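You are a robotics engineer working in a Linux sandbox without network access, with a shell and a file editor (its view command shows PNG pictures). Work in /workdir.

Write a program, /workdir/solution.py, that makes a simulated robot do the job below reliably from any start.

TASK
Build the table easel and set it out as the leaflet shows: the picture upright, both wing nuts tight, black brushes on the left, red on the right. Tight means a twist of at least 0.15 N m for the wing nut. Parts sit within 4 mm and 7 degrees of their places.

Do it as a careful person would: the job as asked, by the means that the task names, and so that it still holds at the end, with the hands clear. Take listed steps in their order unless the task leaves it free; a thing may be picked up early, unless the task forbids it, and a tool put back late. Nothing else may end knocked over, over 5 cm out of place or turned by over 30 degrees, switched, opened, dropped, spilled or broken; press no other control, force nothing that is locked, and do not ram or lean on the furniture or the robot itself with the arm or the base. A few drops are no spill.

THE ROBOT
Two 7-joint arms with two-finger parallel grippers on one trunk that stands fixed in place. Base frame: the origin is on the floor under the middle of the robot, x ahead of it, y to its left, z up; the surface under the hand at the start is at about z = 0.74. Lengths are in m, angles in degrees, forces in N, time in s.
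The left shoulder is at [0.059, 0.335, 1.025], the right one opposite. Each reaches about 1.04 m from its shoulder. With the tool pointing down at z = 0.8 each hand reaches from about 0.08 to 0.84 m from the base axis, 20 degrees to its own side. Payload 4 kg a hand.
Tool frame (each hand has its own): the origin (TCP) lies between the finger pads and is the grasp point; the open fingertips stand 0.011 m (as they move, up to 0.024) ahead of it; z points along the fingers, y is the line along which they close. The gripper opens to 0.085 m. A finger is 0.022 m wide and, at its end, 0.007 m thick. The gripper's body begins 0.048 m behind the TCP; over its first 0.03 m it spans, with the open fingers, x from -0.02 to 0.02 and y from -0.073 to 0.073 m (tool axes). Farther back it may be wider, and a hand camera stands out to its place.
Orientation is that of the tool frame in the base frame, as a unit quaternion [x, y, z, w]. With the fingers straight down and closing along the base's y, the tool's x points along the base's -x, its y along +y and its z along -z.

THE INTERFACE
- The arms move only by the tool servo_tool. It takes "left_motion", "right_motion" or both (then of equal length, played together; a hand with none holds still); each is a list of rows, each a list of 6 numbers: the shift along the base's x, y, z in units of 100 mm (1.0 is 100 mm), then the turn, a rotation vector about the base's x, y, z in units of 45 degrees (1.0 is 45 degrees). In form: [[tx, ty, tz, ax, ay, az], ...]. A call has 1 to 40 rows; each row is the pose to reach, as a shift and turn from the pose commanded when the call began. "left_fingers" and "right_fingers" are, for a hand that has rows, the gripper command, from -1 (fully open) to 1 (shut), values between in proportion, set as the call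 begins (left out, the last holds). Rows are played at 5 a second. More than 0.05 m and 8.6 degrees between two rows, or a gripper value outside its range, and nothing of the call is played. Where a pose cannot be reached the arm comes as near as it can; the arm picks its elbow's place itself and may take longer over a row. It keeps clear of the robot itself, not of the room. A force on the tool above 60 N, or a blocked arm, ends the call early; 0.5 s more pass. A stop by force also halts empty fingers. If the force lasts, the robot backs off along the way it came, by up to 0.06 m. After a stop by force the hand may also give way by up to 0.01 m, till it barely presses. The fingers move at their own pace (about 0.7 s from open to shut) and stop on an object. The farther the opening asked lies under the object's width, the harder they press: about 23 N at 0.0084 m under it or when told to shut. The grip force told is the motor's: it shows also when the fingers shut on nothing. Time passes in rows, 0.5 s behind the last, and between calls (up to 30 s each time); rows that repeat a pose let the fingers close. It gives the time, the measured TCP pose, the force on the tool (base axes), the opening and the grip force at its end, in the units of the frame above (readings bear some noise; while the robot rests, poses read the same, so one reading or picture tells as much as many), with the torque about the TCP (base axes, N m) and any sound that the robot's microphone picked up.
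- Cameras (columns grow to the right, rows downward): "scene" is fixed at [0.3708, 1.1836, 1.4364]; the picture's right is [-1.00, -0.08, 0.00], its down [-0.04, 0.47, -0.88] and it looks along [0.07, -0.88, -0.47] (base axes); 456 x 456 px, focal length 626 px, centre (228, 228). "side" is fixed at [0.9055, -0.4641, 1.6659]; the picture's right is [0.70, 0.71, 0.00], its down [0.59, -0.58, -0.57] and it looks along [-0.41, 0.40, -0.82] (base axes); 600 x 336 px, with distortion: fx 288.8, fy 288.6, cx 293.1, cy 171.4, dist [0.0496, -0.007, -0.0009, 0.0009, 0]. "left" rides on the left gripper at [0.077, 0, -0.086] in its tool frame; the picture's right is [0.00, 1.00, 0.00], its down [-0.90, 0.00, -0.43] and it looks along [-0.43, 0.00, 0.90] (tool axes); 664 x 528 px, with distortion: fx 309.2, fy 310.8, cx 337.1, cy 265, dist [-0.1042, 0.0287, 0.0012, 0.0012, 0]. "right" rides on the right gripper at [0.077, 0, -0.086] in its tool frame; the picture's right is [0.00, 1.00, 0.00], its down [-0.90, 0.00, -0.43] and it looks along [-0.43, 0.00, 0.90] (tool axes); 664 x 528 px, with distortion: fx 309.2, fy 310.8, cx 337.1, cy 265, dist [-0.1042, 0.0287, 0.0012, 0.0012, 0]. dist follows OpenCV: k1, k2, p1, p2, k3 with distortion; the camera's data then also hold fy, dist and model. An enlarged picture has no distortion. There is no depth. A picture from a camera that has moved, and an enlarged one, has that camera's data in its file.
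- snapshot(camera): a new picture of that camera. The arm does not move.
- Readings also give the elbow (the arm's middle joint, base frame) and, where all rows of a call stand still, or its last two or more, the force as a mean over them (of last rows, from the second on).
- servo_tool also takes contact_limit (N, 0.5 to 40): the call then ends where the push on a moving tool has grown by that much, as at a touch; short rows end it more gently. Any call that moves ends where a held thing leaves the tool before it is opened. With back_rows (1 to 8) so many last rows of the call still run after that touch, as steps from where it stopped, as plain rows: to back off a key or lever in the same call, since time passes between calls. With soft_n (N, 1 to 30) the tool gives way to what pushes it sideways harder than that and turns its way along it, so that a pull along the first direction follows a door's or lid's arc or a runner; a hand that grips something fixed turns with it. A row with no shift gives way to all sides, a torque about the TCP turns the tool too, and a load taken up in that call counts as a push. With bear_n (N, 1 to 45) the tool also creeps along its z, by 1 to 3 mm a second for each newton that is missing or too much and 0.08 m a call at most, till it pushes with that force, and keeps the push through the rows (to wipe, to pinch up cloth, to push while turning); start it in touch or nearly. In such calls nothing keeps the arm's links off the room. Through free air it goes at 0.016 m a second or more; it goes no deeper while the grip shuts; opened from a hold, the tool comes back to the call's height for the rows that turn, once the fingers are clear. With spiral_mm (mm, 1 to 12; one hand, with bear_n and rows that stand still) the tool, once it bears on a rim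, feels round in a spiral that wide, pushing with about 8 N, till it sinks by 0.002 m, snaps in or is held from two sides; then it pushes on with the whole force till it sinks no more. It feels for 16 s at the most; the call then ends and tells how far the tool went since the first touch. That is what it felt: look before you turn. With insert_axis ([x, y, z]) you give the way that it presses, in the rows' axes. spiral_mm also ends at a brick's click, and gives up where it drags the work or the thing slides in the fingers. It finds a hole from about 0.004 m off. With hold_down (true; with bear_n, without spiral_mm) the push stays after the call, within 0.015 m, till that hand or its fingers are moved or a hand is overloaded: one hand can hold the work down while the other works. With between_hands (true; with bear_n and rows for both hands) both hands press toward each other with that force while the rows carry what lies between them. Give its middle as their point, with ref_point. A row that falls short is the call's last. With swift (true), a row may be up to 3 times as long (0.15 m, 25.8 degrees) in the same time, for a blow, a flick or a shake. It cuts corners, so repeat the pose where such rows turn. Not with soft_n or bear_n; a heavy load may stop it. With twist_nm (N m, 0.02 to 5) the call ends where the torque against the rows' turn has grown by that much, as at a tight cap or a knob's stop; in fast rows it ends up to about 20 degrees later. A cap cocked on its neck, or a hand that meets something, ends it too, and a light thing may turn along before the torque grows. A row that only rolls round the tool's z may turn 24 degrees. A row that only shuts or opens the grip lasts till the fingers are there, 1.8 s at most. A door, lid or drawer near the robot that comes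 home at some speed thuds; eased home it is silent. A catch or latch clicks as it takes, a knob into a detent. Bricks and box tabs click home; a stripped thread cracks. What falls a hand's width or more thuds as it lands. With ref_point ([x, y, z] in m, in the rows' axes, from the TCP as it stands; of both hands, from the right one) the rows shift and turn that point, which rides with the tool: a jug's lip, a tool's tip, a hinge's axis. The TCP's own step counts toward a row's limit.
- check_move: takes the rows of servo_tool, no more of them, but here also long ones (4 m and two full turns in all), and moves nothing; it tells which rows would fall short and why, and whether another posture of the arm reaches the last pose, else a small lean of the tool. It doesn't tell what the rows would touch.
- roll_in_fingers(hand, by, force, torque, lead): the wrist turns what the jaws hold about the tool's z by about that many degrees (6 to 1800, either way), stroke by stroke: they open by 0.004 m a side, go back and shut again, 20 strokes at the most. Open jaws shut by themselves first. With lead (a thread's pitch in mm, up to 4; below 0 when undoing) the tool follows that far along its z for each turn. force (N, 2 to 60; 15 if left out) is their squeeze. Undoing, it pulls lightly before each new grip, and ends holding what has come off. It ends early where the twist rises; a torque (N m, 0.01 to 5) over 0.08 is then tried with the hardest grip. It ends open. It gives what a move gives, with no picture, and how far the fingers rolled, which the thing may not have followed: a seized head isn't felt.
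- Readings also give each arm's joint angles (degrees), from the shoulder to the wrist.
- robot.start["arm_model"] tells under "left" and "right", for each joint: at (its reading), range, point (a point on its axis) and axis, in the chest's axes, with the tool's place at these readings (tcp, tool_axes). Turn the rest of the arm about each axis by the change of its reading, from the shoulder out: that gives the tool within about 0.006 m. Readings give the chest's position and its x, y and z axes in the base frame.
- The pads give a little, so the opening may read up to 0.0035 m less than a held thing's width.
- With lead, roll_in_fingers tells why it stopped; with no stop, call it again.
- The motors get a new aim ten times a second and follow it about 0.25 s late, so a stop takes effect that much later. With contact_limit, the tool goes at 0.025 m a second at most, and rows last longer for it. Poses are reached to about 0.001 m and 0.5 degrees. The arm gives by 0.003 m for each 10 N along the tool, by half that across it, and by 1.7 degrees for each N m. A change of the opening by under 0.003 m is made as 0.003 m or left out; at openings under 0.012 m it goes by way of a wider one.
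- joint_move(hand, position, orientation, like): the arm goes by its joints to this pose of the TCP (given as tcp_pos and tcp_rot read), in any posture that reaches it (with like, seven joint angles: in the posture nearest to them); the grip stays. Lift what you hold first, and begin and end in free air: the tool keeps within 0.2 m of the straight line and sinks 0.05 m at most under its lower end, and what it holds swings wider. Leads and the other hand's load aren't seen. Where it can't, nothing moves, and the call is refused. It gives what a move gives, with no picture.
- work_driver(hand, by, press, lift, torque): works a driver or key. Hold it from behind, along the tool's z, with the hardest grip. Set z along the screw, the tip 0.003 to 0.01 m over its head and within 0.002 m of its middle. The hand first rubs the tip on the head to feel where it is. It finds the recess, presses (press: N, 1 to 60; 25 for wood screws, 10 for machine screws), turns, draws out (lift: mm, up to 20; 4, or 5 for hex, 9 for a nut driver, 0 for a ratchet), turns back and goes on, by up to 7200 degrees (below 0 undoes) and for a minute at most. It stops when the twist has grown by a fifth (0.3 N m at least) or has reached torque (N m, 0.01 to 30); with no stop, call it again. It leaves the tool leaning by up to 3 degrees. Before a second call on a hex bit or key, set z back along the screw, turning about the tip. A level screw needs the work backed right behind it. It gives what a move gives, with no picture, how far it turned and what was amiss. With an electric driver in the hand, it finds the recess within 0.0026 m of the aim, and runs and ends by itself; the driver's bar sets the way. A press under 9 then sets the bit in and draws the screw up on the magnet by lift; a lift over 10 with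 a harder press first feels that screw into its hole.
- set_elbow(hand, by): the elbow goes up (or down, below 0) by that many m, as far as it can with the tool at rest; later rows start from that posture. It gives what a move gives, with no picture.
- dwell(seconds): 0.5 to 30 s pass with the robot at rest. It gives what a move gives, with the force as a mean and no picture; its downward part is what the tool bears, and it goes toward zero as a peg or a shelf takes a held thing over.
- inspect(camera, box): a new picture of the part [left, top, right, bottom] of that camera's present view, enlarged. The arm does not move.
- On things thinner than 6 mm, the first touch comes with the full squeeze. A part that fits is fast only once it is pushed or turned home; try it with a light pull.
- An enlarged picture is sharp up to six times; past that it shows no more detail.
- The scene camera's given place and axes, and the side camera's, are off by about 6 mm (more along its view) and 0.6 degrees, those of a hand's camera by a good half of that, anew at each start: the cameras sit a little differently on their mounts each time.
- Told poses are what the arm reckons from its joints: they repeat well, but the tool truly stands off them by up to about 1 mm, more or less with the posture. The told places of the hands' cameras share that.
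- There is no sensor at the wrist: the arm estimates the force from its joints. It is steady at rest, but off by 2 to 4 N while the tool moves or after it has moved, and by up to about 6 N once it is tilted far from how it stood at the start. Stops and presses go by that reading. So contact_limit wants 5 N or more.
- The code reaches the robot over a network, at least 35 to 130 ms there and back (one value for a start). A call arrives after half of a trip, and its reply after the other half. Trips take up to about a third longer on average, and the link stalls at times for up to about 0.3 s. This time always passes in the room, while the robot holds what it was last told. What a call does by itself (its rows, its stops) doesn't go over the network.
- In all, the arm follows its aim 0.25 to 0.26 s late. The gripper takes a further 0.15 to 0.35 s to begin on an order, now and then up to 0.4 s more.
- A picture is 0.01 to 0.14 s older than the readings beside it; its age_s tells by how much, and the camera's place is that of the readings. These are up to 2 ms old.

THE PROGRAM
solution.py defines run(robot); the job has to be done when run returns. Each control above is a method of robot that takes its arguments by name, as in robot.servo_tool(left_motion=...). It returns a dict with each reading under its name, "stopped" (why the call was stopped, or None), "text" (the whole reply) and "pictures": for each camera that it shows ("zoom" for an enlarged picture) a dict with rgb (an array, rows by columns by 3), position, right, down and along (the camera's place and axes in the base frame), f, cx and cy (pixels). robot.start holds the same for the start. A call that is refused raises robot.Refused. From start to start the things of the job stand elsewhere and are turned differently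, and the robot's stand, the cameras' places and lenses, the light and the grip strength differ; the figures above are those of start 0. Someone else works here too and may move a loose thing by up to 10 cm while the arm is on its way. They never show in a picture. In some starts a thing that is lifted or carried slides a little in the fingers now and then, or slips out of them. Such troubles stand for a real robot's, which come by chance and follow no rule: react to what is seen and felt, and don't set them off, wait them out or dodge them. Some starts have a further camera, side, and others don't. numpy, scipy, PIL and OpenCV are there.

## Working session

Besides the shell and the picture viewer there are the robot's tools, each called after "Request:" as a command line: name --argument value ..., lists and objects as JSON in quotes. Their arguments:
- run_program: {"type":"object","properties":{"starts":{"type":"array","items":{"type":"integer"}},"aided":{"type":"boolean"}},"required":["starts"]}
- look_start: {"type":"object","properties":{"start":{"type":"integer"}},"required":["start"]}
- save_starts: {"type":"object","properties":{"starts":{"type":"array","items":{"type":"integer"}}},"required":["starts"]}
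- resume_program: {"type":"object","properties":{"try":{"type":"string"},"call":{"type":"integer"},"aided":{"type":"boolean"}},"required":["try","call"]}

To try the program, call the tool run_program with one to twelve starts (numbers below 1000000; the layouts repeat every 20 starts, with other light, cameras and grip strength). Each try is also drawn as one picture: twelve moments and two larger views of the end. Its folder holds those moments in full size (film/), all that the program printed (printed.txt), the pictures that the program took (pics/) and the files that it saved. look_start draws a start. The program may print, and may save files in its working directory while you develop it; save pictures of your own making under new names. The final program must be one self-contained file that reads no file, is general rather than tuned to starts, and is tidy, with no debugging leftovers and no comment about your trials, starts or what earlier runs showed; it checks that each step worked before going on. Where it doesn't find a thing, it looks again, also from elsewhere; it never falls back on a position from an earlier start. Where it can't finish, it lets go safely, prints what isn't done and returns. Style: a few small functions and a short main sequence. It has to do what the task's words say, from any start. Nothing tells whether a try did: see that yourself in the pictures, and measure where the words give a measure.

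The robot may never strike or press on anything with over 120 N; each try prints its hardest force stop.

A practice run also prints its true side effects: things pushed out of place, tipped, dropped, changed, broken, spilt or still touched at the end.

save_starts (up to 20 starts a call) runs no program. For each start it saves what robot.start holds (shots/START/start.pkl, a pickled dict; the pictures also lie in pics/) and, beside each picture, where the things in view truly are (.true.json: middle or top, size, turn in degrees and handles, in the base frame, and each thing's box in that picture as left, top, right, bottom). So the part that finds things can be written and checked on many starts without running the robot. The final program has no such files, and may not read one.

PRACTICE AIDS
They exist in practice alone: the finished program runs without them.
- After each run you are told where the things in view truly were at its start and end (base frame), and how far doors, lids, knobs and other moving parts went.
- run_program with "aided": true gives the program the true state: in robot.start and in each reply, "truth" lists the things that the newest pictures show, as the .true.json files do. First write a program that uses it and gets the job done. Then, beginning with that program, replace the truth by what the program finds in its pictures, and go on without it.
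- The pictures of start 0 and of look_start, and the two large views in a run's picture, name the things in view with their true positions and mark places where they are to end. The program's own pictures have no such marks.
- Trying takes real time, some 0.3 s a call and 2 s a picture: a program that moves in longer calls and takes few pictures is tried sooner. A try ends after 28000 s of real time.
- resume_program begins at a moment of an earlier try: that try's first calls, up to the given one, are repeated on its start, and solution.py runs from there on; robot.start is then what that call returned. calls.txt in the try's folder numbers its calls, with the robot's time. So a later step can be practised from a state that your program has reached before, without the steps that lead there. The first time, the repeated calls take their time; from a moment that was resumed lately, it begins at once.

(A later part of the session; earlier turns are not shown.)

```bash
cd /workdir; cat dev/j_nuts.py dev/k_job.py; cat dev/devtail.py dev/main.py
```

```text
# ----------------------------------------------------------------------------------------------
# Screwing a wing nut on
# ----------------------------------------------------------------------------------------------
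FORK = 0.017        # the opening with which the fingers straddle the nut loosely
WIDE = 0.042        # the opening with which they pass round its wings
SWEEP = 270         # how far the wrist may turn in one stroke
SLACK = 29          # how far the wings lag behind the fork
TIGHT = 0.4         # by how many N m the twist's reading, which is good to 0.1, has to grow


class Fork:
    """The fingers about the axis of a nut, leaning if need be. Angles count clockwise, from 0 to SWEEP."""

    def __init__(self, hand, nut, lean, start):
        self.hand, self.nut, self.lean = hand, nut, lean
        self.frame = nut.pose @ rz(-start)

    def pose(self, angle, rise=0.0):
        """The tool's pose at an angle, with the fingertips as low as the washer allows, or that many mm higher."""
        middle = carry(self.nut.pose, 0.011 * Z)
        frame = shift(*middle - place_of(self.frame)) @ self.frame @ rz(-angle) @ pointing(90, 0)
        frame = shift(*middle) @ turn(self.lean) @ shift(*-middle) @ frame
        axis = self.nut.pose[:3, 2] @ frame[:3, :3]
        ahead = (10 - np.abs(axis[:2]) @ (11, 14)) / -axis[2]
        return moved(frame @ at(z=ahead - finger_tip(FORK)), rise * MM * self.nut.pose[:3, 2])

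    def sweep(self):
        return [self.pose(0, 45)] + [self.pose(angle) for angle in np.linspace(0, SWEEP, 5)]

    @property
    def angle(self):
        """The angle that the tool has."""
        return wrap(turn_of(inv(self.pose(SWEEP / 2)) @ self.hand.felt)[2]) + SWEEP / 2

    @property
    def wings(self):
        """The least angle at which the fingers lie along the wings."""
        return -yaw_of(inv(self.frame) @ self.nut.pose) % 180

    def turn_to(self, angle, step, rise=0.0, **options):
        angles = np.linspace(self.angle, angle, int(abs(angle - self.angle) / step) + 2)
        return self.hand.follow([self.pose(angle, rise) for angle in angles], **options)

    def straddle(self, opening):
        """Turns the open fingers back to the wings and closes them to that opening."""
        self.turn_to(self.wings, 20, 3)
        self.hand.go(self.pose(self.wings))
        self.hand.fingers(opening)

    def drove_to(self, angle):
        """Notes that the wings have been turned to that angle. The thread's pitch is 1 mm."""
        by = max(0.0, angle - self.wings)
        self.nut.pose = self.nut.pose @ rz(-by) @ at(z=-by / 360)


def start_thread(hand, goal):
    """Turns the nut, which is on the tip of its screw, under a light push, and lets it go."""
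    poses = [goal.short(goal.drop - MM) @ rz(-angle) @ hand.grip.pose for angle in range(0, goal.twist + 1, 6)]
    hand.follow(poses, twist_nm=0.6)
    hand.go(hand.felt)
    hand.load = None
    hand.fingers(WIDE)


def see_nut(hand, nut, earlier=None):
    """Corrects the pose of a nut on its screw, along it only with an earlier view. Gives the angle that it lagged by."""
    views = [hand.look(around(nut.pose, 0.03))] + [earlier] * bool(earlier)
    changes = grid((4, 1), (4, 1), (6, 3) if earlier else None, None, None, (90, 7.5))
    pose, support = relocate(views, nut.shape, nut.pose, (1.5, 1.5, 3 * bool(earlier), 0.1, 0.1, 6), changes)
    trace('  nut', inv(nut.pose) @ pose, support)
    if support < 0.45:
        raise Lost(nut) if earlier else Trouble('the nut is not where it should be')
    lag, nut.pose = yaw_of(inv(nut.pose) @ pose), pose
    return abs(lag)


def set_fork(bench, nut, handy):
    """Brings the hand that can best turn the nut over it, leaning toward its shoulder as far as it must."""
    options = []
    for hand in bench.hands.values():
        hand.chain.avoid, hand.chain.tops = hand.other.chain.column, bench.tops()
        axis = unit(np.cross(nut.pose[:3, 2], hand.chain.points[1] - place_of(nut.pose)))
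        for lean in range(0, 33, 4):
            forks = [Fork(hand, nut, lean * axis, start) for start in range(0, 360, 45)]
            options += [(hand.chain.effort(fork.sweep(), hand.joints) + lean / 10 + (hand is not handy), fork) for fork in forks]
            if min(cost for cost, _ in options) < lean / 10 + 2:
                break
    cost, fork = min(options, key=lambda option: option[0])
    trace('fork', cost, fork.hand.side, np.linalg.norm(fork.lean))
    if not np.isfinite(cost):
        raise Trouble('the nut is out of reach')
    fork.hand.other.park()
    fork.hand.fingers(WIDE)
    fork.hand.travel(fork.sweep()[0], fork.sweep()[1:])
    see_easel(bench, fork.hand.look())
    first = fork.hand.look(around(nut.pose, 0.03))
    fork.turn_to(120, 8, 45)
    see_nut(fork.hand, nut, first)
    fork.hand.go(fork.pose(120), step=0.006)
    return fork


def stroke(fork):
    """Spins the nut with the fingers loosely astride it. Tells whether it stopped following them."""
    hand = fork.hand
    fork.straddle(FORK)
    width, prised = hand.opening, False
    for angle in np.linspace(fork.wings, SWEEP, int((SWEEP - fork.wings) / 30) + 2)[1:]:
        fork.turn_to(angle, 16)
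        prised = hand.opening > width + 1.5 * MM
        if prised:
            break
    trace('stroke', prised and 'prised', fork.angle - fork.wings, width * 1000, hand.opening * 1000)
    fork.drove_to(fork.angle - SLACK)
    hand.fingers(WIDE)
    return see_nut(hand, fork.nut) > 25 or prised


def tighten(fork):
    """Shuts the fingers on the nut and turns till the twist is high or prises them open. Tells whether it did."""
    hand = fork.hand
    fork.straddle(0)
    calm, width, twists, tight = hand.torque, hand.opening, [0.0], False
    for angle in np.arange(5, 86, 5):
        hand.follow([fork.pose(fork.wings + angle)])
        twists.append((calm - hand.torque) @ hand.felt[:3, 2])
        trace('    twist', angle, twists[-1], hand.opening * 1000, hand.force)
        tight = 2 * MM < width < 20 * MM and (min(twists[-2:]) > TIGHT or twists[-1] > 1.6 * TIGHT or hand.opening > width + 3 * MM)
        if tight or (angle > 50 and max(twists[-2:]) < 0.2):
            break
    trace('tighten', tight, fork.angle - fork.wings, np.array(twists[-3:]), width * 1000, hand.opening * 1000)
    fork.drove_to(fork.angle - SLACK * tight)
    hand.fingers(WIDE)
    return tight


def run_down(bench, nut, handy):
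    """Spins a nut that has caught its thread down its screw, stroke by stroke, and tightens it on its washer."""
    fork = set_fork(bench, nut, handy)
    for _ in range(24):
        if stroke(fork) and tighten(fork) and (inv(seat_of(bench, nut.seat)) @ nut.pose)[2, 3] < 3.5 * MM:
            return fork.hand.back_off(0.04)
    raise Trouble('the nut did not get tight')


# ----------------------------------------------------------------------------------------------
# The job
# ----------------------------------------------------------------------------------------------
PATIENCE = 45       # how many moves a step may take

# The leaflet's steps: the kind of part, its colour, and its seat in the base's frame.
STEPS = [
    ('upright', None, FOOT @ at(0, -60)), ('upright', None, FOOT @ at(0, 60)),
    ('peg', None, FOOT @ at(-9, 60, 50)), ('peg', None, FOOT @ at(-9, -60, 50)),
    ('ledge', None, FOOT @ at(-7, 0, 57)), ('picture', None, FOOT @ at(-15.5, 0, 73)),
    ('clamp bar', None, FOOT @ at(-7, 0, 178)), ('head rail', None, FOOT @ at(0, 0, 205)),
    ('washer', None, FOOT @ at(0, 60, 215)), ('washer', None, FOOT @ at(0, -60, 215)),
    ('nut', None, FOOT @ at(0, 60, 217)), ('nut', None, FOOT @ at(0, -60, 217)),
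    ('palette', None, at(-64.2, 0, 18.4)), ('pot', None, at(-62.2, 112.2, 18.4)), ('pot', None, at(-62.2, -112.2, 18.4)),
    ('brush', 'black', at(72, 128.2, 18.4)), ('brush', 'black', at(18, 128.2, 18.4)),
    ('brush', 'red', at(72, -128.2, 18.4)), ('brush', 'red', at(18, -128.2, 18.4)),
]


def loose_parts(bench, kind, colour):
    """The parts of that kind that are still to be built in. If none is known, one is searched for."""
    parts = [part for part in bench.all(kind) if part.seat is None and part.colour == colour]
    if not parts:
        near = bench.all('small tray')[0] if kind in LOOSE else bench.base
        parts = [Part(kind, find(bench, kind, place_of(near.pose), bench.strays))]
        parts[0].colour = colour
        bench.add(parts[0])
    return parts


def refind(bench, part, seat):
    """Looks for a part that slipped or has been moved: in its seat, where it lay, and then round where it was last."""
    last, part.fast = part.middle, False
    bench.parts.append(part)
    if seat is not None:
        home = seat_of(bench, seat)
        if np.linalg.norm(np.cross(place_of(part.pose) - place_of(home), home[:3, :3] @ HANDLING[part.kind].way)) < 0.012:
            part.pose, part.seat = home @ at(z=4 * (part.kind == 'nut')), seat
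            if is_at_seat(bench, part):
                return
    part.pose, part.seat = part.lay, None
    if np.linalg.norm((part.middle - last)[:2]) < 0.06 and see_lying(bench, part, view_of(bench, part)) > PLAIN:
        return
    bench.parts.remove(part)
    near = np.array([*last[:2], TABLE])
    pose, support = examine(bench, part.kind, shift(*near)) if FOOTPRINTS[part.kind][1] < 100 else (None, 0)
    part.pose = part.lay = pose if support > PLAIN else find(bench, part.kind, near)
    part.failed = []
    bench.add(part)


def in_the_way(bench, part, seat):
    """A loose pot or nut without which the part could go to the seat, or None."""
    for other in [other for other in bench.parts if other.kind in LOOSE and other.seat is None and other is not part]:
        bench.parts.remove(other)
        hand = plan_seat(bench, part, seat_of(bench, seat))[1]
        bench.parts.append(other)
        if hand:
            return other
    return None


def set_aside(bench, part, seat, holder):
    """Sets a part down elsewhere: if it is wanted for a seat, in a handier way for that."""
    _, hand, grip, goal = plan_rest(bench, part, seat if seat is None else seat_of(bench, seat), holder)
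    if not (hand or holder):
        return push(bench, part)
    if not hand:
        _, hand, grip, goal = plan_release(bench, holder)
    if not hand:
        raise Trouble(f'there is no place within reach for the {part.kind}')
    if not holder:
        take(hand, part, grip, placing(goal, grip))
    set_down(hand, goal)
    checkpoint(bench, 'set down ' + part.kind)


def move_part(bench, parts, seat, holder):
    """Puts one of the parts in the seat or, if no grip serves for that, sets it or what hinders it aside."""
    plans = [(plan_seat(bench, part, seat_of(bench, seat), holder), part) for part in parts]
    (_, hand, grip, goal), part = min(plans, key=lambda option: option[0][0])
    if hand and not (holder and holder.misses > 1):
        if not holder:
            take(hand, part, grip, placing(goal, grip))
        return put_in(hand, seat, goal.turned)
    hindrance = None if holder else in_the_way(bench, part, seat)
    return set_aside(bench, hindrance, None, None) if hindrance else set_aside(bench, part, seat, holder)


def make_fast(bench, part):
    """Tightens a nut. Any other part is checked by eye: from where the hand is or, in doubt, from two sides."""
    hand = min(bench.hands.values(), key=lambda hand: np.linalg.norm(place_of(hand.felt) - part.middle))
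    if part.kind == 'nut':
        run_down(bench, part, hand)
    elif not (part.kind != 'picture' and plainly_sits(bench, part, hand.look()) or is_at_seat(bench, part)):
        raise Lost(part)
    part.fast = part.seat is not None
    checkpoint(bench, 'done ' + part.kind)


def advance(bench, kind, colour, seat):
    """Does the next thing that one of the leaflet's steps needs."""
    holder = next((hand for hand in bench.hands.values() if hand.load), None)
    if holder:
        see_held(holder)
        if holder.load.kind == kind:
            move_part(bench, [holder.load], seat, holder)
        else:
            set_aside(bench, holder.load, None, holder)
    elif bench.lost:
        part = bench.lost.pop()
        refind(bench, part, seat if part.kind == kind else None)
    elif bench.seated(seat):
        make_fast(bench, bench.seated(seat))
    else:
        move_part(bench, loose_parts(bench, kind, colour), seat, None)


def free_hands(bench):
    """After a trouble: draws the hands back from whatever they are near."""
    for hand in bench.hands.values():
        hand.pose = hand.felt
        if hand.gap_finder()(hand.pose) < ROOM - 5 * MM:
            if hand.load:
                hand.go(moved(hand.pose, 0.015 * Z), step=0.005, contact_limit=12)
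            else:
                hand.fingers(max(hand.opening, 0.024))
                hand.back_off(0.04)


def is_done(bench, seat):
    return bool(bench.seated(seat)) and bench.seated(seat).fast


def do_step(bench, kind, colour, seat):
    """Works on one of the leaflet's steps till it is done."""
    troubles, shaken = [], False
    for _ in range(PATIENCE):
        if is_done(bench, seat):
            return
        try:
            if shaken:
                shaken = False
                free_hands(bench)
            advance(bench, kind, colour, seat)
        except Trouble as trouble:
            trace('TROUBLE', kind, trouble)
            troubles, shaken = troubles + [trouble], True
            if sum(isinstance(other, Missing) for other in troubles) > 2:
                raise
            if isinstance(trouble, Lost) and trouble.part in bench.parts:
                bench.parts.remove(trouble.part)
                bench.lost.append(trouble.part)
            checkpoint(bench, 'trouble')
    raise troubles[-1] if troubles else Trouble(f'the {kind} could not be brought to its seat')


def look_over(bench):
    """Checks once more the parts that merely stand in their seats, and puts back any that has left it."""
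    for kind, colour, seat in sorted(STEPS, key=lambda step: step[2][1, 3]):
        if kind in ('palette', 'pot', 'brush'):
            bench.seated(seat).fast = False
            do_step(bench, kind, colour, seat)
    picture = bench.all('picture')[0]
    picture.fast = is_at_seat(bench, picture)
    if not (picture.fast and picture.seat is not None):
        raise Trouble('the picture has shifted under the clamp bar')


def stand_clear(hand):
    """Sets down what the hand may still hold, and takes it away from the work."""
    for _ in range(3):
        try:
            free_hands(hand.bench)
            if hand.load:
                goal = plan(hand.bench, hand.load, rest_goals(hand.bench, hand.load), hand)[3] or plan_release(hand.bench, hand)[3]
                set_down(hand, goal or Goal(moved(hand.load.pose, (TABLE - corners_of(hand.load.boxes)[:, 2].min()) * Z)))
            return hand.park()
        except Trouble as trouble:
            print(f'The {hand.side} hand: {trouble}.')


def run(robot):
    bench = Bench(robot)
    try:
        find_kit(bench)
        for step in STEPS:
            do_step(bench, *step)
        look_over(bench)
    except Trouble as trouble:
        print(f'Stopped: {trouble}. Not done:', ', '.join(kind for kind, _, seat in STEPS if not is_done(bench, seat)))
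    for hand in bench.hands.values():
        stand_clear(hand)


import pickle, time, re, sys
np.set_printoptions(precision=2, suppress=True, linewidth=200)
def fmt(v):
    if isinstance(v, np.ndarray) and v.shape == (4, 4):
        return '<%s|%s>' % (' '.join('%.1f' % x for x in v[:3, 3] * 1000), ' '.join('%.1f' % x for x in turn_of(v)))
    if isinstance(v, (float, np.floating)): return '%.3g' % v
    return str(v)
class Spy:
    def __init__(self, robot):
        self.r = robot; self.n = 0; self.t = robot.start.get('time', 0); self.views = []
        self.start = robot.start; self.Refused = robot.Refused; self.last = robot.start
    def odd(self, name, text):
        text = text.replace('the force on the tool changed by as much as was asked', 'TOUCH').replace("; the commanded pose now lies on the row's line, as far along as the tool got", '')
        trace('  *', name, text[:400])
    def __getattr__(self, name):
        def call(**kw):
            r = getattr(self.r, name)(**kw); self.n += 1; self.t = r.get('time', self.t)
            if 'time' in r: self.last = r
            if self.n > 2700 or time.time() - T0 > 9000: raise RuntimeError('dev guard')
            odd = [l for l in r.get('text', '').split('\n') if l.strip() and not re.match(r'(time|left_|right_|chest|head pan|picture|Picture|\w+ joints allow)', l.strip())]
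            if odd and name not in ('snapshot', 'inspect'): self.odd(name, ' / '.join(odd))
            return r
        return call
SPY = None
T0 = time.time()
LOGF = []
STIFF = []
def trace(*a):
    LOGF.append('[%d %.0fs] ' % (SPY.n if SPY else 0, SPY.t if SPY else 0) + ' '.join(fmt(v) for v in a))
    if not SPY: print(LOGF[-1])
def state_of(bench, full=False):
    return dict(lost=[{k: v for k, v in vars(p).items() if k != 'shape'} for p in bench.lost], parts=[{k: v for k, v in vars(p).items() if k != 'shape'} for p in bench.parts], clutter=bench.clutter, strays=np.float32(bench.strays) if full else None, gaps=np.float32(bench.gaps) if full else None,
                hands={s: dict(mount=h.mount.copy(), bias=h.bias, pose=h.pose, hold=h.hold, taken=h.taken, width=h.width, opening=h.opening, joints=h.joints,
                               load=bench.parts.index(h.load) if h.load else None) for s, h in bench.hands.items()})
def restore(bench, st):
    bench.parts = []
    for d in st['parts']:
        p = Part(d['kind'], d['pose']); vars(p).update(d); bench.parts.append(p); p.pose = p.pose.copy(); p.pose[:3, :3] = Rotation.from_matrix(p.pose[:3, :3]).as_matrix()
    bench.clutter = st['clutter']; bench.lost = []
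    for d in st.get('lost', []):
        p = Part(d['kind'], d['pose']); vars(p).update(d); bench.lost.append(p)
    for p, d in zip(bench.parts, st['parts']):
        if 'fast' not in d: p.fast = p.seat is not None
    if st.get('strays') is not None: bench.strays = st['strays'].astype(float); bench.gaps = st['gaps'] if 'gaps' in st else bench.distances(bench.strays)
    for s, d in st['hands'].items():
        h = bench.hands[s]; h.mount[:] = d['mount']; h.bias, h.pose, h.hold = d['bias'], d['pose'], d['hold']
        h.taken = d.get('taken'); h.width = d.get('width', 0)
        h.load = bench.parts[d['load']] if d['load'] is not None else None
STATES = {}
LOOKS = []
_look = Hand.look
def look(self, *a, **k):
    v = _look(self, *a, **k)
    LOOKS.append(dict(n=SPY.n, side=self.side, screens=v.screens, state=state_of(self.bench)))
    return v
Hand.look = look
def checkpoint(bench, name):
    STATES[SPY.n] = state_of(bench, True); trace('=== checkpoint', name)
def dev_run(robot, body, resume=None):
    global SPY
    SPY = Spy(robot)
    if resume:
        old = pickle.load(open('/workdir/runs/%s/dev.pkl' % resume[0], 'rb'))
        SPY.start = {**old['start'], **{k: v for k, v in robot.start.items() if k != 'pictures'}}
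        SPY.start['pictures'] = old['start']['pictures']; SPY.start['arm_model'] = old['start']['arm_model']; SPY.n = resume[1]
        STATES.update({k: v for k, v in old['states'].items() if k <= resume[1]})
    t0 = time.time()
    try:
        bench = Bench(SPY)
        if resume: restore(bench, old['states'][resume[-1]]); STATES[resume[1]] = old['states'][resume[-1]]
        body(bench)
    except Exception:
        import traceback; e = traceback.format_exc(); trace('EXC', ' < '.join(re.findall(r'line (\d+, in \w+)', e)[::-1][:6]), e.strip().split('\n')[-1]); print(LOGF[-1][-300:])
    trace('real', time.time() - t0, 'cpu', time.process_time()); print(LOGF[-1])
    open('log.txt', 'w').write('\n'.join(LOGF) + '\n')
    pickle.dump(dict(start=SPY.start, states=STATES, looks=LOOKS, stiff=STIFF), open('dev.pkl', 'wb'))
def body(bench):
    try:
        if not bench.parts:
            find_kit(bench); checkpoint(bench,'survey')
        for step in STEPS:
            do_step(bench, *step)
        look_over(bench); print('all done'); trace('ALL DONE')
    except Trouble as trouble:
        print('Stopped:', trouble, [kind for kind, _, seat in STEPS if not is_done(bench, seat)][:1]); trace('STOPPED', trouble)
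    for hand in bench.hands.values():
        stand_clear(hand)
def run(robot): dev_run(robot, body, RESUME)
RESUME=None
```

```bash
cd /workdir; for d in runs/036*; do echo $d $(tail -1 $d/log.txt); done; cat dev/tools.py | head -60; cat dev/sub.py; cat dev/droptest.py; nproc; free -g
```

```text
runs/036_start80 [1135 1974s] real 3.38e+03 cpu 405
runs/036_start81 [1214 1938s] real 3.07e+03 cpu 201
runs/036_start82 [1530 2455s] real 3.64e+03 cpu 244
runs/036_start83 [250 461s] real 1.89e+03 cpu 549
runs/036_start84 [1256 2065s] real 3.88e+03 cpu 337
runs/036_start85 [1607 2890s] real 5.54e+03 cpu 675
runs/036_start86 [2074 3774s] real 4.84e+03 cpu 793
runs/036_start87 [1416 2429s] real 4.25e+03 cpu 471
runs/036_start89 [2701 4958s] real 6.6e+03 cpu 1.08e+03
runs/036_start90 [1295 2071s] real 3.97e+03 cpu 348
runs/036_start96 [1166 2660s] real 9.11e+03 cpu 5.12e+03
runs/036_start97 [2177 3912s] real 5.8e+03 cpu 906
import sys, pickle, glob, os
for f in sorted(glob.glob('/workdir/dev/[a-z]_*.py')):
    exec(compile(open(f).read(),f,'exec'))
exec(open('/workdir/dev/devtail.py').read())
np.set_printoptions(precision=2, suppress=True, linewidth=200)
def draw(view, items, k=1, img=None):
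    im = cv2.resize(np.ascontiguousarray(view.rgb[:,:,::-1]),None,fx=k,fy=k,interpolation=cv2.INTER_CUBIC) if img is None else img
    for shape,pose in items:
        P,T=view.contour(shape,pose)
        for u,v in view.project(carry(pose,P)):
            cv2.circle(im,(int(round(((u+.5)*k-.5)*16)),int(round(((v+.5)*k-.5)*16))),16,(255,0,255),-1,cv2.LINE_AA,4)
    return im
def sheet(ims, cols, w=None, out='/tmp/a.png'):
    if w: ims=[cv2.resize(i,(w,int(i.shape[0]*w/i.shape[1])),interpolation=cv2.INTER_AREA) for i in ims]
    w=max(i.shape[1] for i in ims); h=max(i.shape[0] for i in ims); rows=(len(ims)+cols-1)//cols
    M=np.zeros((rows*h,cols*w,3),np.uint8)
    for i,im in enumerate(ims): M[(i//cols)*h:(i//cols)*h+im.shape[0],(i%cols)*w:(i%cols)*w+im.shape[1]]=im
    cv2.imwrite(out,M)
def ortho(view, frame, xr, yr, res):
    xs=np.arange(xr[1],xr[0],-res); ys=np.arange(yr[1],yr[0],-res)
    G=np.stack(np.meshgrid(xs,ys,indexing='ij'),-1); G=np.concatenate([G,np.zeros_like(G[...,:1])],-1)*MM
    im=np.ascontiguousarray(view.sample(view.rgb,view.project(carry(frame,G)))[:,:,::-1])
    for x in np.arange(np.ceil(xr[0]/20)*20,xr[1],20):
        r=min(im.shape[0]-1,int((xr[1]-x)/res)); im[r,::4]=(255,255,0); cv2.putText(im,f'{x:.0f}',(0,r),0,.35,(255,0,0))
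    for y in np.arange(np.ceil(yr[0]/20)*20,yr[1],20):
        c=min(im.shape[1]-1,int((yr[1]-y)/res)); im[::4,c]=(255,255,0); cv2.putText(im,f'{y:.0f}',(c,10),0,.35,(255,0,0))
    return im
def fit_dims(views, build, par, free, mounts=(), reaches=(5,4,3,2,1.5,1,1,.7,.7), per_view=0.0, quiet=False):
    """build(par)->[(shape,pose)]; free names; mounts: arrays adjusted in place; per_view: sigma mm of own camera offsets"""
    par=dict(par); base=[v.mount for v in views]; own=np.zeros((len(views),6))
    m0=[m.copy() for m in mounts]
    def setx(x):
        p=dict(par); p.update(zip(free,x[:len(free)])); k=len(free)
        for m in mounts: m[:]=x[k:k+6]; k+=6
        for i,v in enumerate(views): v.mount=base[i]+(x[k+6*i:k+6*i+6] if per_view else 0)
        return p
    x=np.r_[[par[k] for k in free],*mounts,own.ravel() if per_view else []]
    w0=np.r_[[1/20]*len(free),*[[1/4]*3+[1/.5]*3]*len(mounts),([1/per_view]*3+[1/(per_view*.15)]*3)*len(views) if per_view else []]
    x0=x.copy()
    for reach in reaches:
        items=build(setx(x)); M=[]
        for vi,v in enumerate(views):
            for ii,(s,T) in enumerate(items):
                P,D=v.contour(s,T,np.concatenate([NO_BOXES]+[T2@s2.boxes for jj,(s2,T2) in enumerate(items) if jj!=ii])); A=s.contour(carry(inv(T),place_of(v.pose)))[0]; idx=np.array([np.abs(A-p_).sum(1).argmin() for p_ in P],int)
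                if len(P)==0: continue
                px,n,sc=v.trace(T,P,D); off,st=v.find_edges(px,n,np.maximum(reach*sc,2))
                ok=st>0.05
                M.append((vi,ii,idx[ok],(px+n*off[:,None])[ok],n[ok],sc[ok]))
        def res(x,items=None,only=None,r0=None):
            p=setx(x); items=items or build(p); out=[]
            for j,(vi,ii,idx,q,n,sc) in enumerate(M):
                if only is not None and vi!=only: out.append(r0[j]); continue
                s,T=items[ii]; v=views[vi]
                P=s.contour(carry(inv(T),place_of(v.pose)))[0][idx]
                out.append(((v.project(carry(T,P))-q)*n).sum(1)/sc)
            return out
        R0=res(x); r=np.concatenate(R0); nf=len(free); nm=nf+6*len(mounts)
        J=np.stack([(np.concatenate(res(x+1e-3*np.eye(len(x))[k],None if k<nf else items,(k-nm)//6 if k>=nm else None,R0))-r)/1e-3 for k in range(len(x))],1)
        d=np.zeros(len(x))
        for it in range(12):
def sub(f,a,b,c=1):
    f='/workdir/dev/'+f; s=open(f).read(); assert a in s,(f,a); open(f,'w').write(s.replace(a,b) if c==0 else s.replace(a,b,c))
def between(f,a,b,new):
    f='/workdir/dev/'+f; s=open(f).read(); i=s.index(a); j=s.index(b,i) if b else len(s); open(f,'w').write(s[:i]+new+s[j:])
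# droptest.py seed0 count [-v] [kind]: a part lies somewhere after a fall; can the step still be done?
import sys; ARG=sys.argv[1:]; sys.argv=['x','lib']+[a for a in ARG if a=='-v']
exec(open('/workdir/dev/offsim.py').read())
_push=push
def push(b,p): OUT.append('PUSH'); return _push(b,p)
ONLY=[a for a in ARG[2:] if a!='-v']
def case(seed):
    global R
    rng=np.random.default_rng(seed); n=int(rng.integers(20)); k=int(rng.integers(len(STEPS)))
    while ONLY and STEPS[k][0] not in ONLY: k=int(rng.integers(len(STEPS)))
    R=Fake(n); b=Bench(R); b.parts,b.clutter=world(n)
    for kind,colour,seat in STEPS[:k]:
        p=[p for p in b.all(kind) if p.seat is None and p.colour==colour][0]; p.pose=seat_of(b,seat); p.seat=seat; p.fast=True
    kind,colour,seat=STEPS[k]; p=[p for p in b.all(kind) if p.seat is None and p.colour==colour][0]; b.parts.remove(p)
    where=rng.choice([0,0,0,.5,1]); c=p.middle*(1-where)+place_of(b.base.pose@seat)*where; L=FOOTPRINTS[kind][1]
    for t in range(400):
        q=c+rng.normal(0,.03+t*.0002,3); r=int(rng.integers(len(RESTS[kind]))); f=shift(q[0],q[1],TABLE)@rz(rng.uniform(0,360) if L<100 or kind in('upright','brush') else yaw_of(p.pose)+rng.normal(0,20))
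        f=bedded(b,f,L) if L>100 else moved(f,(b.floor(q[None])[0]-TABLE)*Z); P=f@RESTS[kind][r]
        if clearance(moved(P,.002*Z)@p.shape.boxes,b.screens())>0: break
    p.pose=p.lay=P; b.add(p); b.clutter=NO_BOXES
    for o in [o for o in b.all(kind) if o is not p and o.seat is None and o.colour==colour]: o.colour='other'
    return b,n,k,p,r,where
if __name__=='x' and ARG and ARG[0]!='lib':
  for seed in range(int(ARG[0]),int(ARG[0])+int(ARG[1])):
    b,n,k,p,r,where=case(seed); OUT=[]; LOG.clear(); t=time.time(); P=p.pose
    for h in b.hands.values(): h.park()
    PATIENCE=10
    try: do_step(b,*STEPS[k]); res='ok'
    except Trouble as e: res='FAIL '+str(e)
    except Exception as e: res='EXC '+repr(e)
    print(seed,'L%d'%n,STEPS[k][0],'rest',r,'w',where,fmt(P),res,'cpu %.0f'%(time.time()-t),' '.join(OUT),[str(l[2])[:30] for l in LOG if l[0]=='TROUBLE'][:2],flush=True)
2
               total        used        free      shared  buff/cache   available
Mem:               3           0           3           0           0           3
Swap:              0           0           0
```

```bash
cd /workdir; cat dev/offsim.py; cat dev/fake.py | head -90; cat dev/build.sh dev/sum.sh dev/seg.sh
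```

```text
# offline kinematic run of the whole job: offsim.py [-v] n..
import sys; A=sys.argv[1:]; __name__='x'
exec(open('/workdir/dev/plantest.py').read()); exec(open('/workdir/dev/fake.py').read())
SEED=int(os.environ.get('SEED',0)); NUTS=pickle.load(open('/workdir/dev/nuts.pkl','rb')) if os.path.exists('/workdir/dev/nuts.pkl') else {}
Hand.look=_look; checkpoint=lambda *a:0; LOG=[]
def trace(*a):
    LOG.append(a)
    if '-v' in A and a[0] in ('plan','TROUBLE','hold','short','stroke'): print('  ',*map(fmt,a))
refine=lambda views,shape,pose,*a,**k:(pose,1.0); relocate=refine
see_stud=lambda *a:0; see_nut=lambda *a:90
_press=press_peg_home
def press_peg_home(*a):
    OUT.append('hold %s%.1f'%[l for l in LOG if l[0]=='hold'][-1][1:3]+'%+.0f'%([l for l in LOG if l[0]=='hold'][-1][3]*100))
    try: _press(*a)
    except Lost: pass
def tighten(fork): OUT.append('fork %s%.0f'%(fork.hand.side[0],np.linalg.norm(fork.lean))); return True
PLACES={0:[(.405,-.238),(.487,-.478)],1:[(.32,-.215),(.37,-.42)],2:[(.475,-.347),(.415,-.545)],5:[(.33,-.275),(.275,-.213)],6:[(.44,-.497),(.32,-.397)],12:[(.455,-.64),(.24,-.372)],16:[(.2,-.263),(.205,-.367)],17:[(.455,-.21),(.435,-.453)]}
View.__init__.__defaults__; _take=take
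def take(hand,part,grip,then):
    _f=hand.fingers
    def f(o):
        if o==0: R.width[hand.side]=grip.width
        _f(o)
    hand.fingers=f
    try: _take(hand,part,grip,then)
    finally: del hand.fingers
    OUT.append('%s %s%.1f'%(part.kind[:3],hand.side[0],[l for l in LOG if l[0]=='plan' and len(l)>5 and l[5] is grip.pose][-1][2]))
_drive=Hand.drive
def drive(self,*a):
    gap=self.gap_finder(); g=[]; R.watch=lambda s,T:g.append(gap(T)); _drive(self,*a); R.watch=None
    if min(g)<0.002: OUT.append('[gap %.0f]'%(min(g)*1000))
Hand.drive=drive
def world(n):
    b=make(n); T=truth(n); bar=T['easel clamp bar'][0]; rng=np.random.default_rng(n+SEED)
    if n in (1,5,6,17): b.all('clamp bar')[0].pose=shift(*bar[:2],.74+.005*(n==6))@rz(bar[3])@RESTS['clamp bar'][0]
    for p,c in zip(b.all('brush'),('black','red','black','red')): p.colour=c
    t=b.all('small tray')[0].pose
    def lie(xy):
        for k in range(200):
            q=np.array([*xy,0])+rng.normal(0,.0002*k,3)*(1,1,0); P=shift(q[0],q[1],b.floor(q[None])[0])@rz(rng.uniform(0,360))@RESTS['nut'][rng.integers(1,4)]
            if clearance(moved(P,.003*Z)@SHAPES['nut'].boxes,b.screens())>.001: return P
    for P in NUTS.get(n,{}).get('nuts') or [lie(xy) for xy in PLACES.get(n,[carry(t,(-.12,.04,0))[:2],carry(t,(-.06,-.17,0))[:2]])]: b.parts.append(Part('nut',P))
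    return b.parts,NUTS.get(n,{}).get('clutter',NO_BOXES)
if 'lib' not in A:
  for n in [int(a) for a in A if a[0]!='-']:
    R=Fake(n); b=Bench(R); b.parts,b.clutter=world(n); OUT=[]; t=time.time()
    for h in b.hands.values(): h.park()
    for kind,colour,seat in STEPS:
        k=len(LOG); skip=any(a[1:] in ('nuts','pegs') for a in A) and '-'+kind+'s' not in A
        try: ok=not skip and not do_step(b,kind,colour,seat)
        except Trouble as e: ok=False
        OUT+=['T:'+str(l[2])[:30] for l in LOG[k:] if l[0]=='TROUBLE'][:2]
        if not ok:
            OUT+=[kind+' FAIL']*(not skip); p=[p for p in b.all(kind) if p.seat is None and p.colour==colour][0]; p.pose=seat_of(b,seat); p.seat=seat; p.fast=True
            for h in b.hands.values(): h.load=None
    print(n,'cpu %.0f sim %.0f swing %.0f calls %d'%(time.time()-t,R.t,R.swing,R.n),' '.join(OUT),flush=True)
# offline stand-in for the robot: kinematics only
class Fake:
    class Refused(Exception): pass
    def __init__(self, n):
        self.start = pickle.load(open(f'/workdir/shots/{n}/start.pkl', 'rb')); self.now = {k: v for k, v in self.start.items() if k != 'pictures'}
        self.ch = {s: Chain(self.start, s) for s in SIDES}; self.q = {s: np.array(self.start[s + '_joint angles'], float) for s in SIDES}
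        self.cmd = {s: self.ch[s].forward(self.q[s])[0][0] for s in SIDES}; self.t = 0; self.n = 0; self.bench = None; self.swing = 0; self.watch = None; self.width = {}
        for s in SIDES: self.put(s); self.start.update(self.now)
    def put(self, s):
        T = self.ch[s].forward(self.q[s])[0][0]
        self.now.update({s + '_tcp_pos': place_of(T), s + '_tcp_rot': Rotation.from_matrix(T[:3, :3]).as_quat(), s + '_joint angles': self.q[s].copy()})
        if self.watch: self.watch(s, T)
    def reply(self, stop=None, **k): self.n += 1; return dict(self.now, stopped=stop, time=self.t, text='', **k)
    def servo_tool(self, **kw):
        for s in SIDES:
            rows = kw.get(s + '_motion')
            if rows is None: continue
            assert 1 <= len(rows) <= 40
            if s + '_fingers' in kw:
                o = (1 - kw[s + '_fingers']) / 2 * FULL_OPENING; self.now[s + '_opening'] = max(o, self.width.pop(s, 0)); self.t += .8
            c0 = last = self.cmd[s]
            for r in np.array(rows):
                T = shift(*place_of(c0) + r[:3] / 10) @ turn(r[3:] * 45) @ shift(*-place_of(c0)) @ c0
                d, a = apart(last, T); roll = abs(turn_of(inv(last) @ T)[2]) > .999 * a
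                assert d < .0501 and a < (24.01 if roll else 8.61), (d, a)
                q, ok = self.ch[s].solve(T, self.q[s][None]); self.q[s] = q[0]; last = T; self.put(s); self.t += .2
                if not ok[0] or (abs(q[0]) > (175, 126, 175, 145, 175, 117, 175)).any(): print('   !! short', s, q[0])
            self.cmd[s] = last
        self.t += .6
        return self.reply()
    def joint_move(self, hand, position, orientation, like):
        q0 = self.q[hand]; d = abs(np.array(like) - q0).max(); self.t += 1 + d / 17; self.swing += 1 + d / 17
        for q in np.linspace(q0, like, int(d / 4) + 2)[1:]: self.q[hand] = q; self.put(hand)
        self.cmd[hand] = self.ch[hand].forward(self.q[hand])[0][0]
        return self.reply()
    def pic(self, s):
        C = self.ch[s].forward(self.q[s])[0][0] @ CAMERA
        return dict(self.start['pictures'][s], rgb=np.zeros((528, 664, 3), np.uint8), position=place_of(C), right=C[:3, 0], down=C[:3, 1], along=C[:3, 2])
    def snapshot(self, camera): return self.reply(pictures={camera: self.pic(camera)})
    def inspect(self, camera, box): return self.reply(pictures={'zoom': self.pic(camera)})
#!/bin/bash
# dev build: sources + tracing harness + the given main
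cd /workdir; cat dev/[a-z]_*.py dev/devtail.py ${1:-dev/main.py} > solution.py; python3 -c "import ast;ast.parse(open('solution.py').read())"; python3 -m pyflakes solution.py 2>/dev/null | grep -v "imported but\|redefinition" | head
#!/bin/bash
# sum.sh run: one line of events for each start
for d in /workdir/runs/$1*; do echo -n "== ${d##*start}: "; grep -E "${P:-checkpoint done|}TROUBLE|STOPPED|SLID|EXC|SURVEY|peck [1-9]|set down|ALL DONE" $d/log.txt | sed 's/ [0-9]*s\]/]/; s/=== checkpoint //; s/TROUBLE [a-z]* \(bar \|rail \)\?/T /; s/ is not where it was/ LOST/; s/no way to move the .* is within reach/NOWAY/; s/\[//; s/\]//; s/T the /T /; s/peck [0-9]*/peck/' | awk '{k=$0; sub(/^[0-9]* /,"",k); if(k!=p) printf "%s%s", (c>1?"x" c "; ":(NR>1?"; ":"")), $0; c=(k!=p)?1:c+1; p=k}' | cut -c1-${W:-900}; echo; done
#!/bin/bash
# seg.sh run from to [pattern to drop]
cat /workdir/runs/$1*/log.txt | awk -F'[][ ]' -v a=$2 -v b=$3 '$2>=a && $2<=b' | grep -v "    later\|  upright <\|  rectangle\|checkpoint trouble" | grep -Ev "${4:-XXXX}" | sed 's/ [0-9]*s\]/]/; s/  */ /g' | awk '!s[$0]++' | cut -c1-${W:-170}
```

```bash
cd /workdir; W=1500 bash dev/sum.sh 036_start97 | sed 's/[0-9]* done [a-z]*\( bar\| rail\)\?\(x[0-9]\)\?; //g'; grep -n "gripped" runs/036_start97/log.txt | tail -8; cat /tmp/n1.py | head -40
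```

```text
== 97: 274 SLID; 391 T clamp bar LOST; 526 T nut LOST; 550 set down nut; 559 T nut LOST; 706 T row 8 steps farther than a row can; nothing moved; 793 T row 9 steps farther than a row can; nothing moved; 819 T row 7 steps farther than a row can; nothing moved; 872 T nut is not where it should be; 923 SLID; 936 set down nut; 945 T nut LOST; 1326 T nut was not foundx3; 2173 STOPPED the nut was not found

275:[402 683s] gripped 48 48 [-2.9 -0.1  0.9]
309:[430 732s] gripped 24 24 [-4.3  1.1 -0.5]
345:[467 789s] gripped 16.8 18 [-1.2 -2.2 -0.2]
377:[497 839s] gripped 16.8 18 [-1.1 -1.9 -0.5]
517:[542 963s] gripped 32.1 32 [-0.4 -1.5  1.7]
527:[558 993s] gripped 14.4 14 [-1.3 -1.3  2.1]
536:[568 1012s] gripped 14.4 14 [-1.9  0.8  3. ]
737:[919 1591s] gripped 3.6 29.4 [-0.4 -0.5  1.5]
exec(open('/workdir/dev/tools.py').read())
import re
for d in sorted(glob.glob('runs/03[56]_*')):
    D=pickle.load(open(d+'/dev.pkl','rb')); L=open(d+'/log.txt').read().split('\n'); N=[int(re.match(r'\[(\d+)',l).group(1)) if l.startswith('[') else -1 for l in L]
    looks={l['n']:l for l in D['looks']}; out=[]
    for i,l in enumerate(L):
        if 'group nut 1' in l and N[i] in looks:
            nxt=[m for m in L[i+1:i+22] if re.search('gripped|TROUBLE|plan nut|checkpoint|recognise',m)]
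            if not nxt or 'gripped' not in nxt[0]: continue
            st=looks[N[i]]['state']; T=st['hands'][looks[N[i]]['side']]['pose']
            p=min([p for p in st['parts'] if p['kind']=='nut'],key=lambda p:np.linalg.norm(p['pose'][:3,3]-carry(T,(0,0,.06))))['pose']
            g=nxt[0].split('gripped ')[1].split()[:2]
            if g[1]=='14': continue
            rest=[m for m in L[i+1:i+45] if re.search('TROUBLE|checkpoint',m)][0]
            fl=any('floor' in m for m in L[i+1:i+9] )
            out.append('%d p%.0f r%.0f s%s t%.0f%s %s/%s %s'%(N[i],np.degrees(np.arccos(p[2,2])),abs(np.degrees(np.arcsin(p[2,1]))),l.split()[-1][:4],np.degrees(np.arccos(-T[2,2])),'G' if fl else '',g[0],g[1],'ok' if 'set down' in rest else 'X'))
    print(d[-2:],' | '.join(out))
```

```bash
cd /workdir; bash dev/seg.sh 036_start97 860 990 "creep|group base|  nut <|twist" | cut -c1-190 | head -70; cat dev/show.py
```

```text
[870] stroke False 251 17.1 16.8
[872] TROUBLE nut the nut is not where it should be
[874] fork 4.33 right 28
[884] group upright 11 inf <-0.1 -0.0 -0.0|-0.0 0.1 0.1> 0.603
[896] stroke False 143 16.8 17.1
[909] tighten True 39 [0.4 0.43 0.53] 14.4 14.7
[911] === checkpoint done nut
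[911] plan nut inf 0
[911] plan nut 14.9 84 right <-19.2 -1.2 6.2|14.3 92.8 41.0> <464.5 -89.1 747.0|111.1 50.6 -121.5>
[914] group nut 1 inf <0.1 0.0 -0.1|0.1 -0.1 0.6> 0.981
[919] gripped 3.6 29.4 [-0.4 -0.5 1.5]
[921] held nut <-2.7 0.1 -1.6|-0.0 -0.3 0.1> 0.429
[923] held nut <0.6 0.1 -6.3|0.0 -6.0 0.0> 0.571
[923] SLID
[925] held nut <0.4 0.0 0.6|0.0 0.1 0.0> 0.5
[927] * servo_tool stopped in row 6 (right hand): TOUCH
[928] * servo_tool stopped in row 3 (right hand): TOUCH
[929] * servo_tool stopped in row 5 (right hand): TOUCH
[930] * servo_tool stopped in row 3 (right hand): TOUCH
[931] * servo_tool stopped in row 4 (right hand): TOUCH
[932] * servo_tool stopped in row 5 (right hand): TOUCH
[933] * servo_tool stopped in row 4 (right hand): TOUCH
[934] * servo_tool stopped in row 3 (right hand): TOUCH
[934] feed 6.39 <-5.6 -3.1 -0.1|0.0 -0.2 0.2>
[936] === checkpoint set down nut
[936] plan nut inf 0
[936] plan nut 6.45 26 right <-15.8 -5.4 15.0|-117.0 -19.6 -117.0> <471.7 -213.6 746.0|0.0 0.0 60.0>
[945] group nut 1 inf <1.3 -0.2 0.2|0.0 -0.0 6.8> 0.122
[945] TROUBLE nut the nut is not where it was
[948] group nut 1 inf <-1.4 1.6 -0.1|0.0 -0.0 4.8> 0.134
[953] recognise nut <448.6 -92.6 741.5|7.4 2.8 -94.1> [0.74 0.46] [0.22 0.2 ] 0.748
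[953] recognise nut <448.6 -92.6 741.5|2.9 -6.9 85.5> [0.69 0.45] [0.22 0.2 ] 0.809
[953] recognise nut <450.9 -92.5 741.1|-7.2 -17.6 87.5> [0.79 0.4 ] [0.22 0.14] -0.652
[969] recognise nut <444.0 -91.1 741.3|9.4 -6.5 87.1> [0.78 0.53] [0.07 0.29] 0.313
[969] recognise nut <443.9 -92.9 742.1|2.4 2.2 80.5> [0.68 0.37] [0.09 0.31] 1.84
[969] recognise nut <443.8 -92.8 742.2|-2.9 3.2 -99.6> [0.66 0.41] [0.09 0.29] 1.88
[974] recognise nut <537.7 -205.9 756.3|61.5 70.6 -63.0> [0.52 0.33] [0.01 0.01] -9.41
[974] recognise nut <528.6 -212.6 762.7|-2.5 -12.9 -88.6> [0.56 0.22] [0.01 0.01] -0.852
[974] recognise nut <528.5 -212.7 762.8|-12.5 3.0 90.8> [0.55 0.23] [0.02 0.01] -0.783
[983] recognise nut <452.2 -94.7 735.1|-14.4 -6.7 77.9> [0.31 0.61] [0.14 0.14] -6.3
[983] recognise nut <451.9 -94.8 735.4|5.8 -14.4 -100.9> [0.27 0.6 ] [0.14 0.14] -5.96
[983] recognise nut <453.8 -95.9 736.0|2.5 0.6 101.4> [0.36 0.2 ] [0.19 0.14] -4.24
# show.py run cols zoom kind[:i]|all n1 n2 ... : views with the model overlay, cropped about a part
exec(open('/workdir/dev/tools.py').read())
D=load_run(sys.argv[1]); cols=int(sys.argv[2]); size=int(sys.argv[3]); what=sys.argv[4]; ims=[]
for a in sys.argv[5:]:
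    plain=a.endswith('p'); n=int(a.rstrip('p'))
    v=view_at(D,n); later=[l for l in D['looks'] if l['n']>n]
    b=bench_at(D,v.state); k=1
    if what!='all':
        kind,i,half=(what.split(':')+['0','40'])[:3] if what.count(':')<2 else what.split(':')
        p=b.all(kind)[int(i)]; c=v.project(corners_of(p.boxes).mean(0)[None])[0]; r=float(half)*MM*v.focal[0]/np.linalg.norm(corners_of(p.boxes).mean(0)-place_of(v.pose))
        k=size/(2*r)
    else: k=size/v.size[0]
    k=min(k,8)
    im=cv2.resize(np.ascontiguousarray(v.rgb[:,:,::-1]),None,fx=k,fy=k,interpolation=cv2.INTER_CUBIC)
    if not plain:
      for p in b.parts:
        P,T=v.contour(p.shape,p.pose,b.screens(p))
        for u,w in v.project(carry(p.pose,P)): cv2.circle(im,(int(round(((u+.5)*k-.5)*16)),int(round(((w+.5)*k-.5)*16))),14,(255,0,255),-1,cv2.LINE_AA,4)
    if what!='all': im=cv2.getRectSubPix(im,(size,size),tuple(map(float,c*k)))
    cv2.putText(im,str(n),(4,14),0,.5,(0,255,255),1); ims.append(im)
sheet(ims,cols)
```

```bash
cd /workdir; python3 dev/show.py 036_start97 4 280 all 914 921p 925p 945p 952p 953p 968p 969p; grep -h "recognise nut" runs/036_start97/log.txt | awk -F'[][]' '{split($4,a," "); s=(a[1]+a[2])/2; if (s>0.66) print}' | cut -c1-130 | head
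```

```text
[85 166s] recognise nut <457.9 -204.2 753.2|106.8 35.8 -106.9> [0.94 0.94] [0.1  0.16] 1.58
[85 166s] recognise nut <457.9 -204.2 753.3|107.1 35.5 -106.8> [0.92 0.94] [0.1  0.17] 1.53
[85 166s] recognise nut <457.9 -204.1 753.1|106.8 35.6 -106.9> [0.93 0.94] [0.1  0.16] 1.46
[90 180s] recognise nut <424.4 -456.6 747.3|-1.8 91.8 -0.8> [0.95 0.95] [0.38 0.13] 2.4
[90 180s] recognise nut <424.3 -456.6 747.3|-1.9 91.7 -0.8> [0.95 0.94] [0.37 0.13] 2.39
[90 180s] recognise nut <424.3 -456.7 747.3|-1.7 91.8 0.2> [0.95 0.95] [0.37 0.13] 2.47
[534 925s] recognise nut <459.1 -206.2 753.2|105.6 52.6 -119.0> [0.9  0.95] [0.32 0.13] 1.56
[534 925s] recognise nut <459.1 -206.3 753.2|105.5 52.5 -118.9> [0.9  0.95] [0.32 0.12] 1.48
[534 925s] recognise nut <459.2 -206.3 753.1|106.0 52.2 -118.7> [0.9  0.95] [0.32 0.12] 1.42Traceback (most recent call last):
  File "/workdir/dev/show.py", line 6, in <module>
    v=view_at(D,n); later=[l for l in D['looks'] if l['n']>n]
  File "<string>", line 101, in view_at
IndexError: list index out of range
```

View /tmp/a.png

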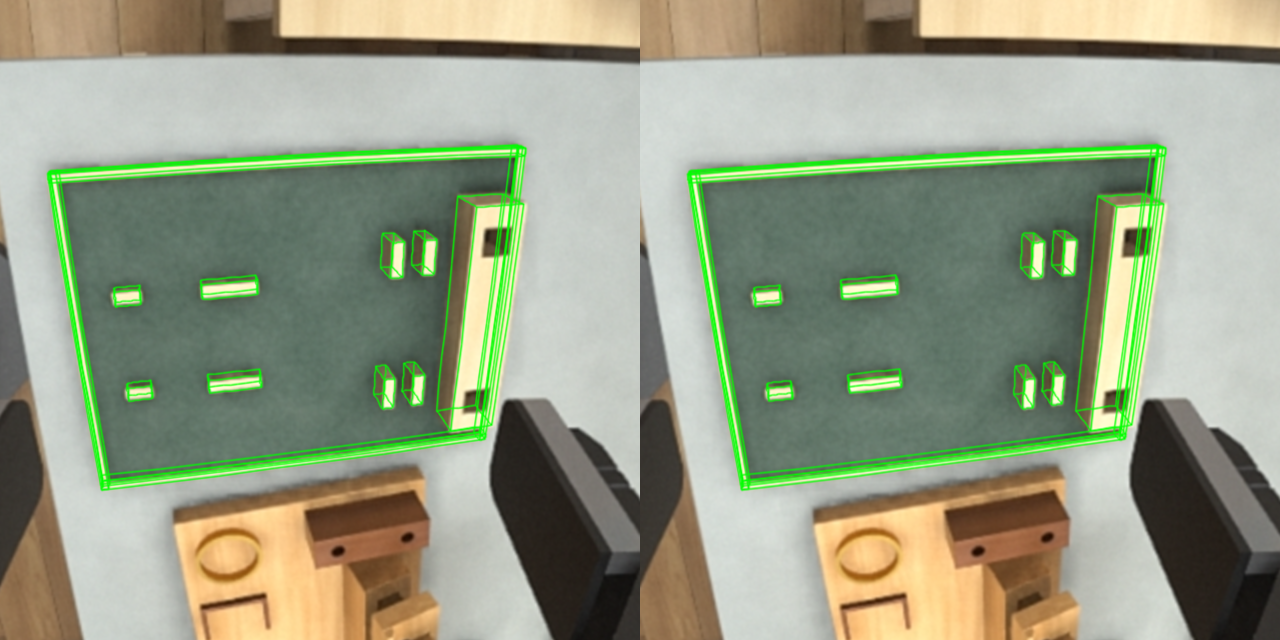

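```bash
cd /workdir; sed -n 90,112p dev/tools.py; python3 - <<'E'
import pickle
D=pickle.load(open('runs/036_start97/dev.pkl','rb')); print([l['n'] for l in D['looks'] if 905<l['n']<990])
E
```

```text
    return im
import types
def load_run(run):
    d=(glob.glob(f'/workdir/runs/{run}') or sorted(glob.glob(f'/workdir/runs/{run}*')))[0]; D=pickle.load(open(d+'/dev.pkl','rb')); D['dir']=d
    return D
def bench_at(D,st):
    b=Bench(types.SimpleNamespace(start=D['start'])); restore(b,st)
    for s,h in b.hands.items():
        h.opening=st['hands'][s]['opening']; h.joints=st['hands'][s]['joints']; h.told=h.pose@inv(h.bias)
    return b
def view_at(D,n,mount=None):
    l=[l for l in D['looks'] if l['n']==n][0]
    f=sorted(glob.glob(D['dir']+'/pics/*.png'),key=lambda f:int(f.split('/')[-1].split('_')[0]))[-len(D['looks']):][[l['n'] for l in D['looks']].index(n)]; j=json.load(open(f[:-3]+'json')); j['rgb']=cv2.imread(f)[:,:,::-1]
    v=View(j,l['state']['hands'][l['side']]['mount'] if mount is None else mount,l['screens']); v.side=l['side']; v.n=n; v.state=l['state']
    return v
def views_of(D):
    st=D['states'][max(D['states'])] if D['states'] else D['looks'][-1]['state']
    return [view_at(D,l['n'],st['hands'][l['side']]['mount']) for l in D['looks']]
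[914, 921, 923, 925, 945, 948, 951, 953, 956, 957, 959, 964, 967, 969, 972, 974, 977, 983, 986]
```

```bash
cd /workdir; python3 dev/show.py 036_start97 4 300 all 914 921p 925p 945p 951p 953p 967p 969p
```

```text
(no output)
```

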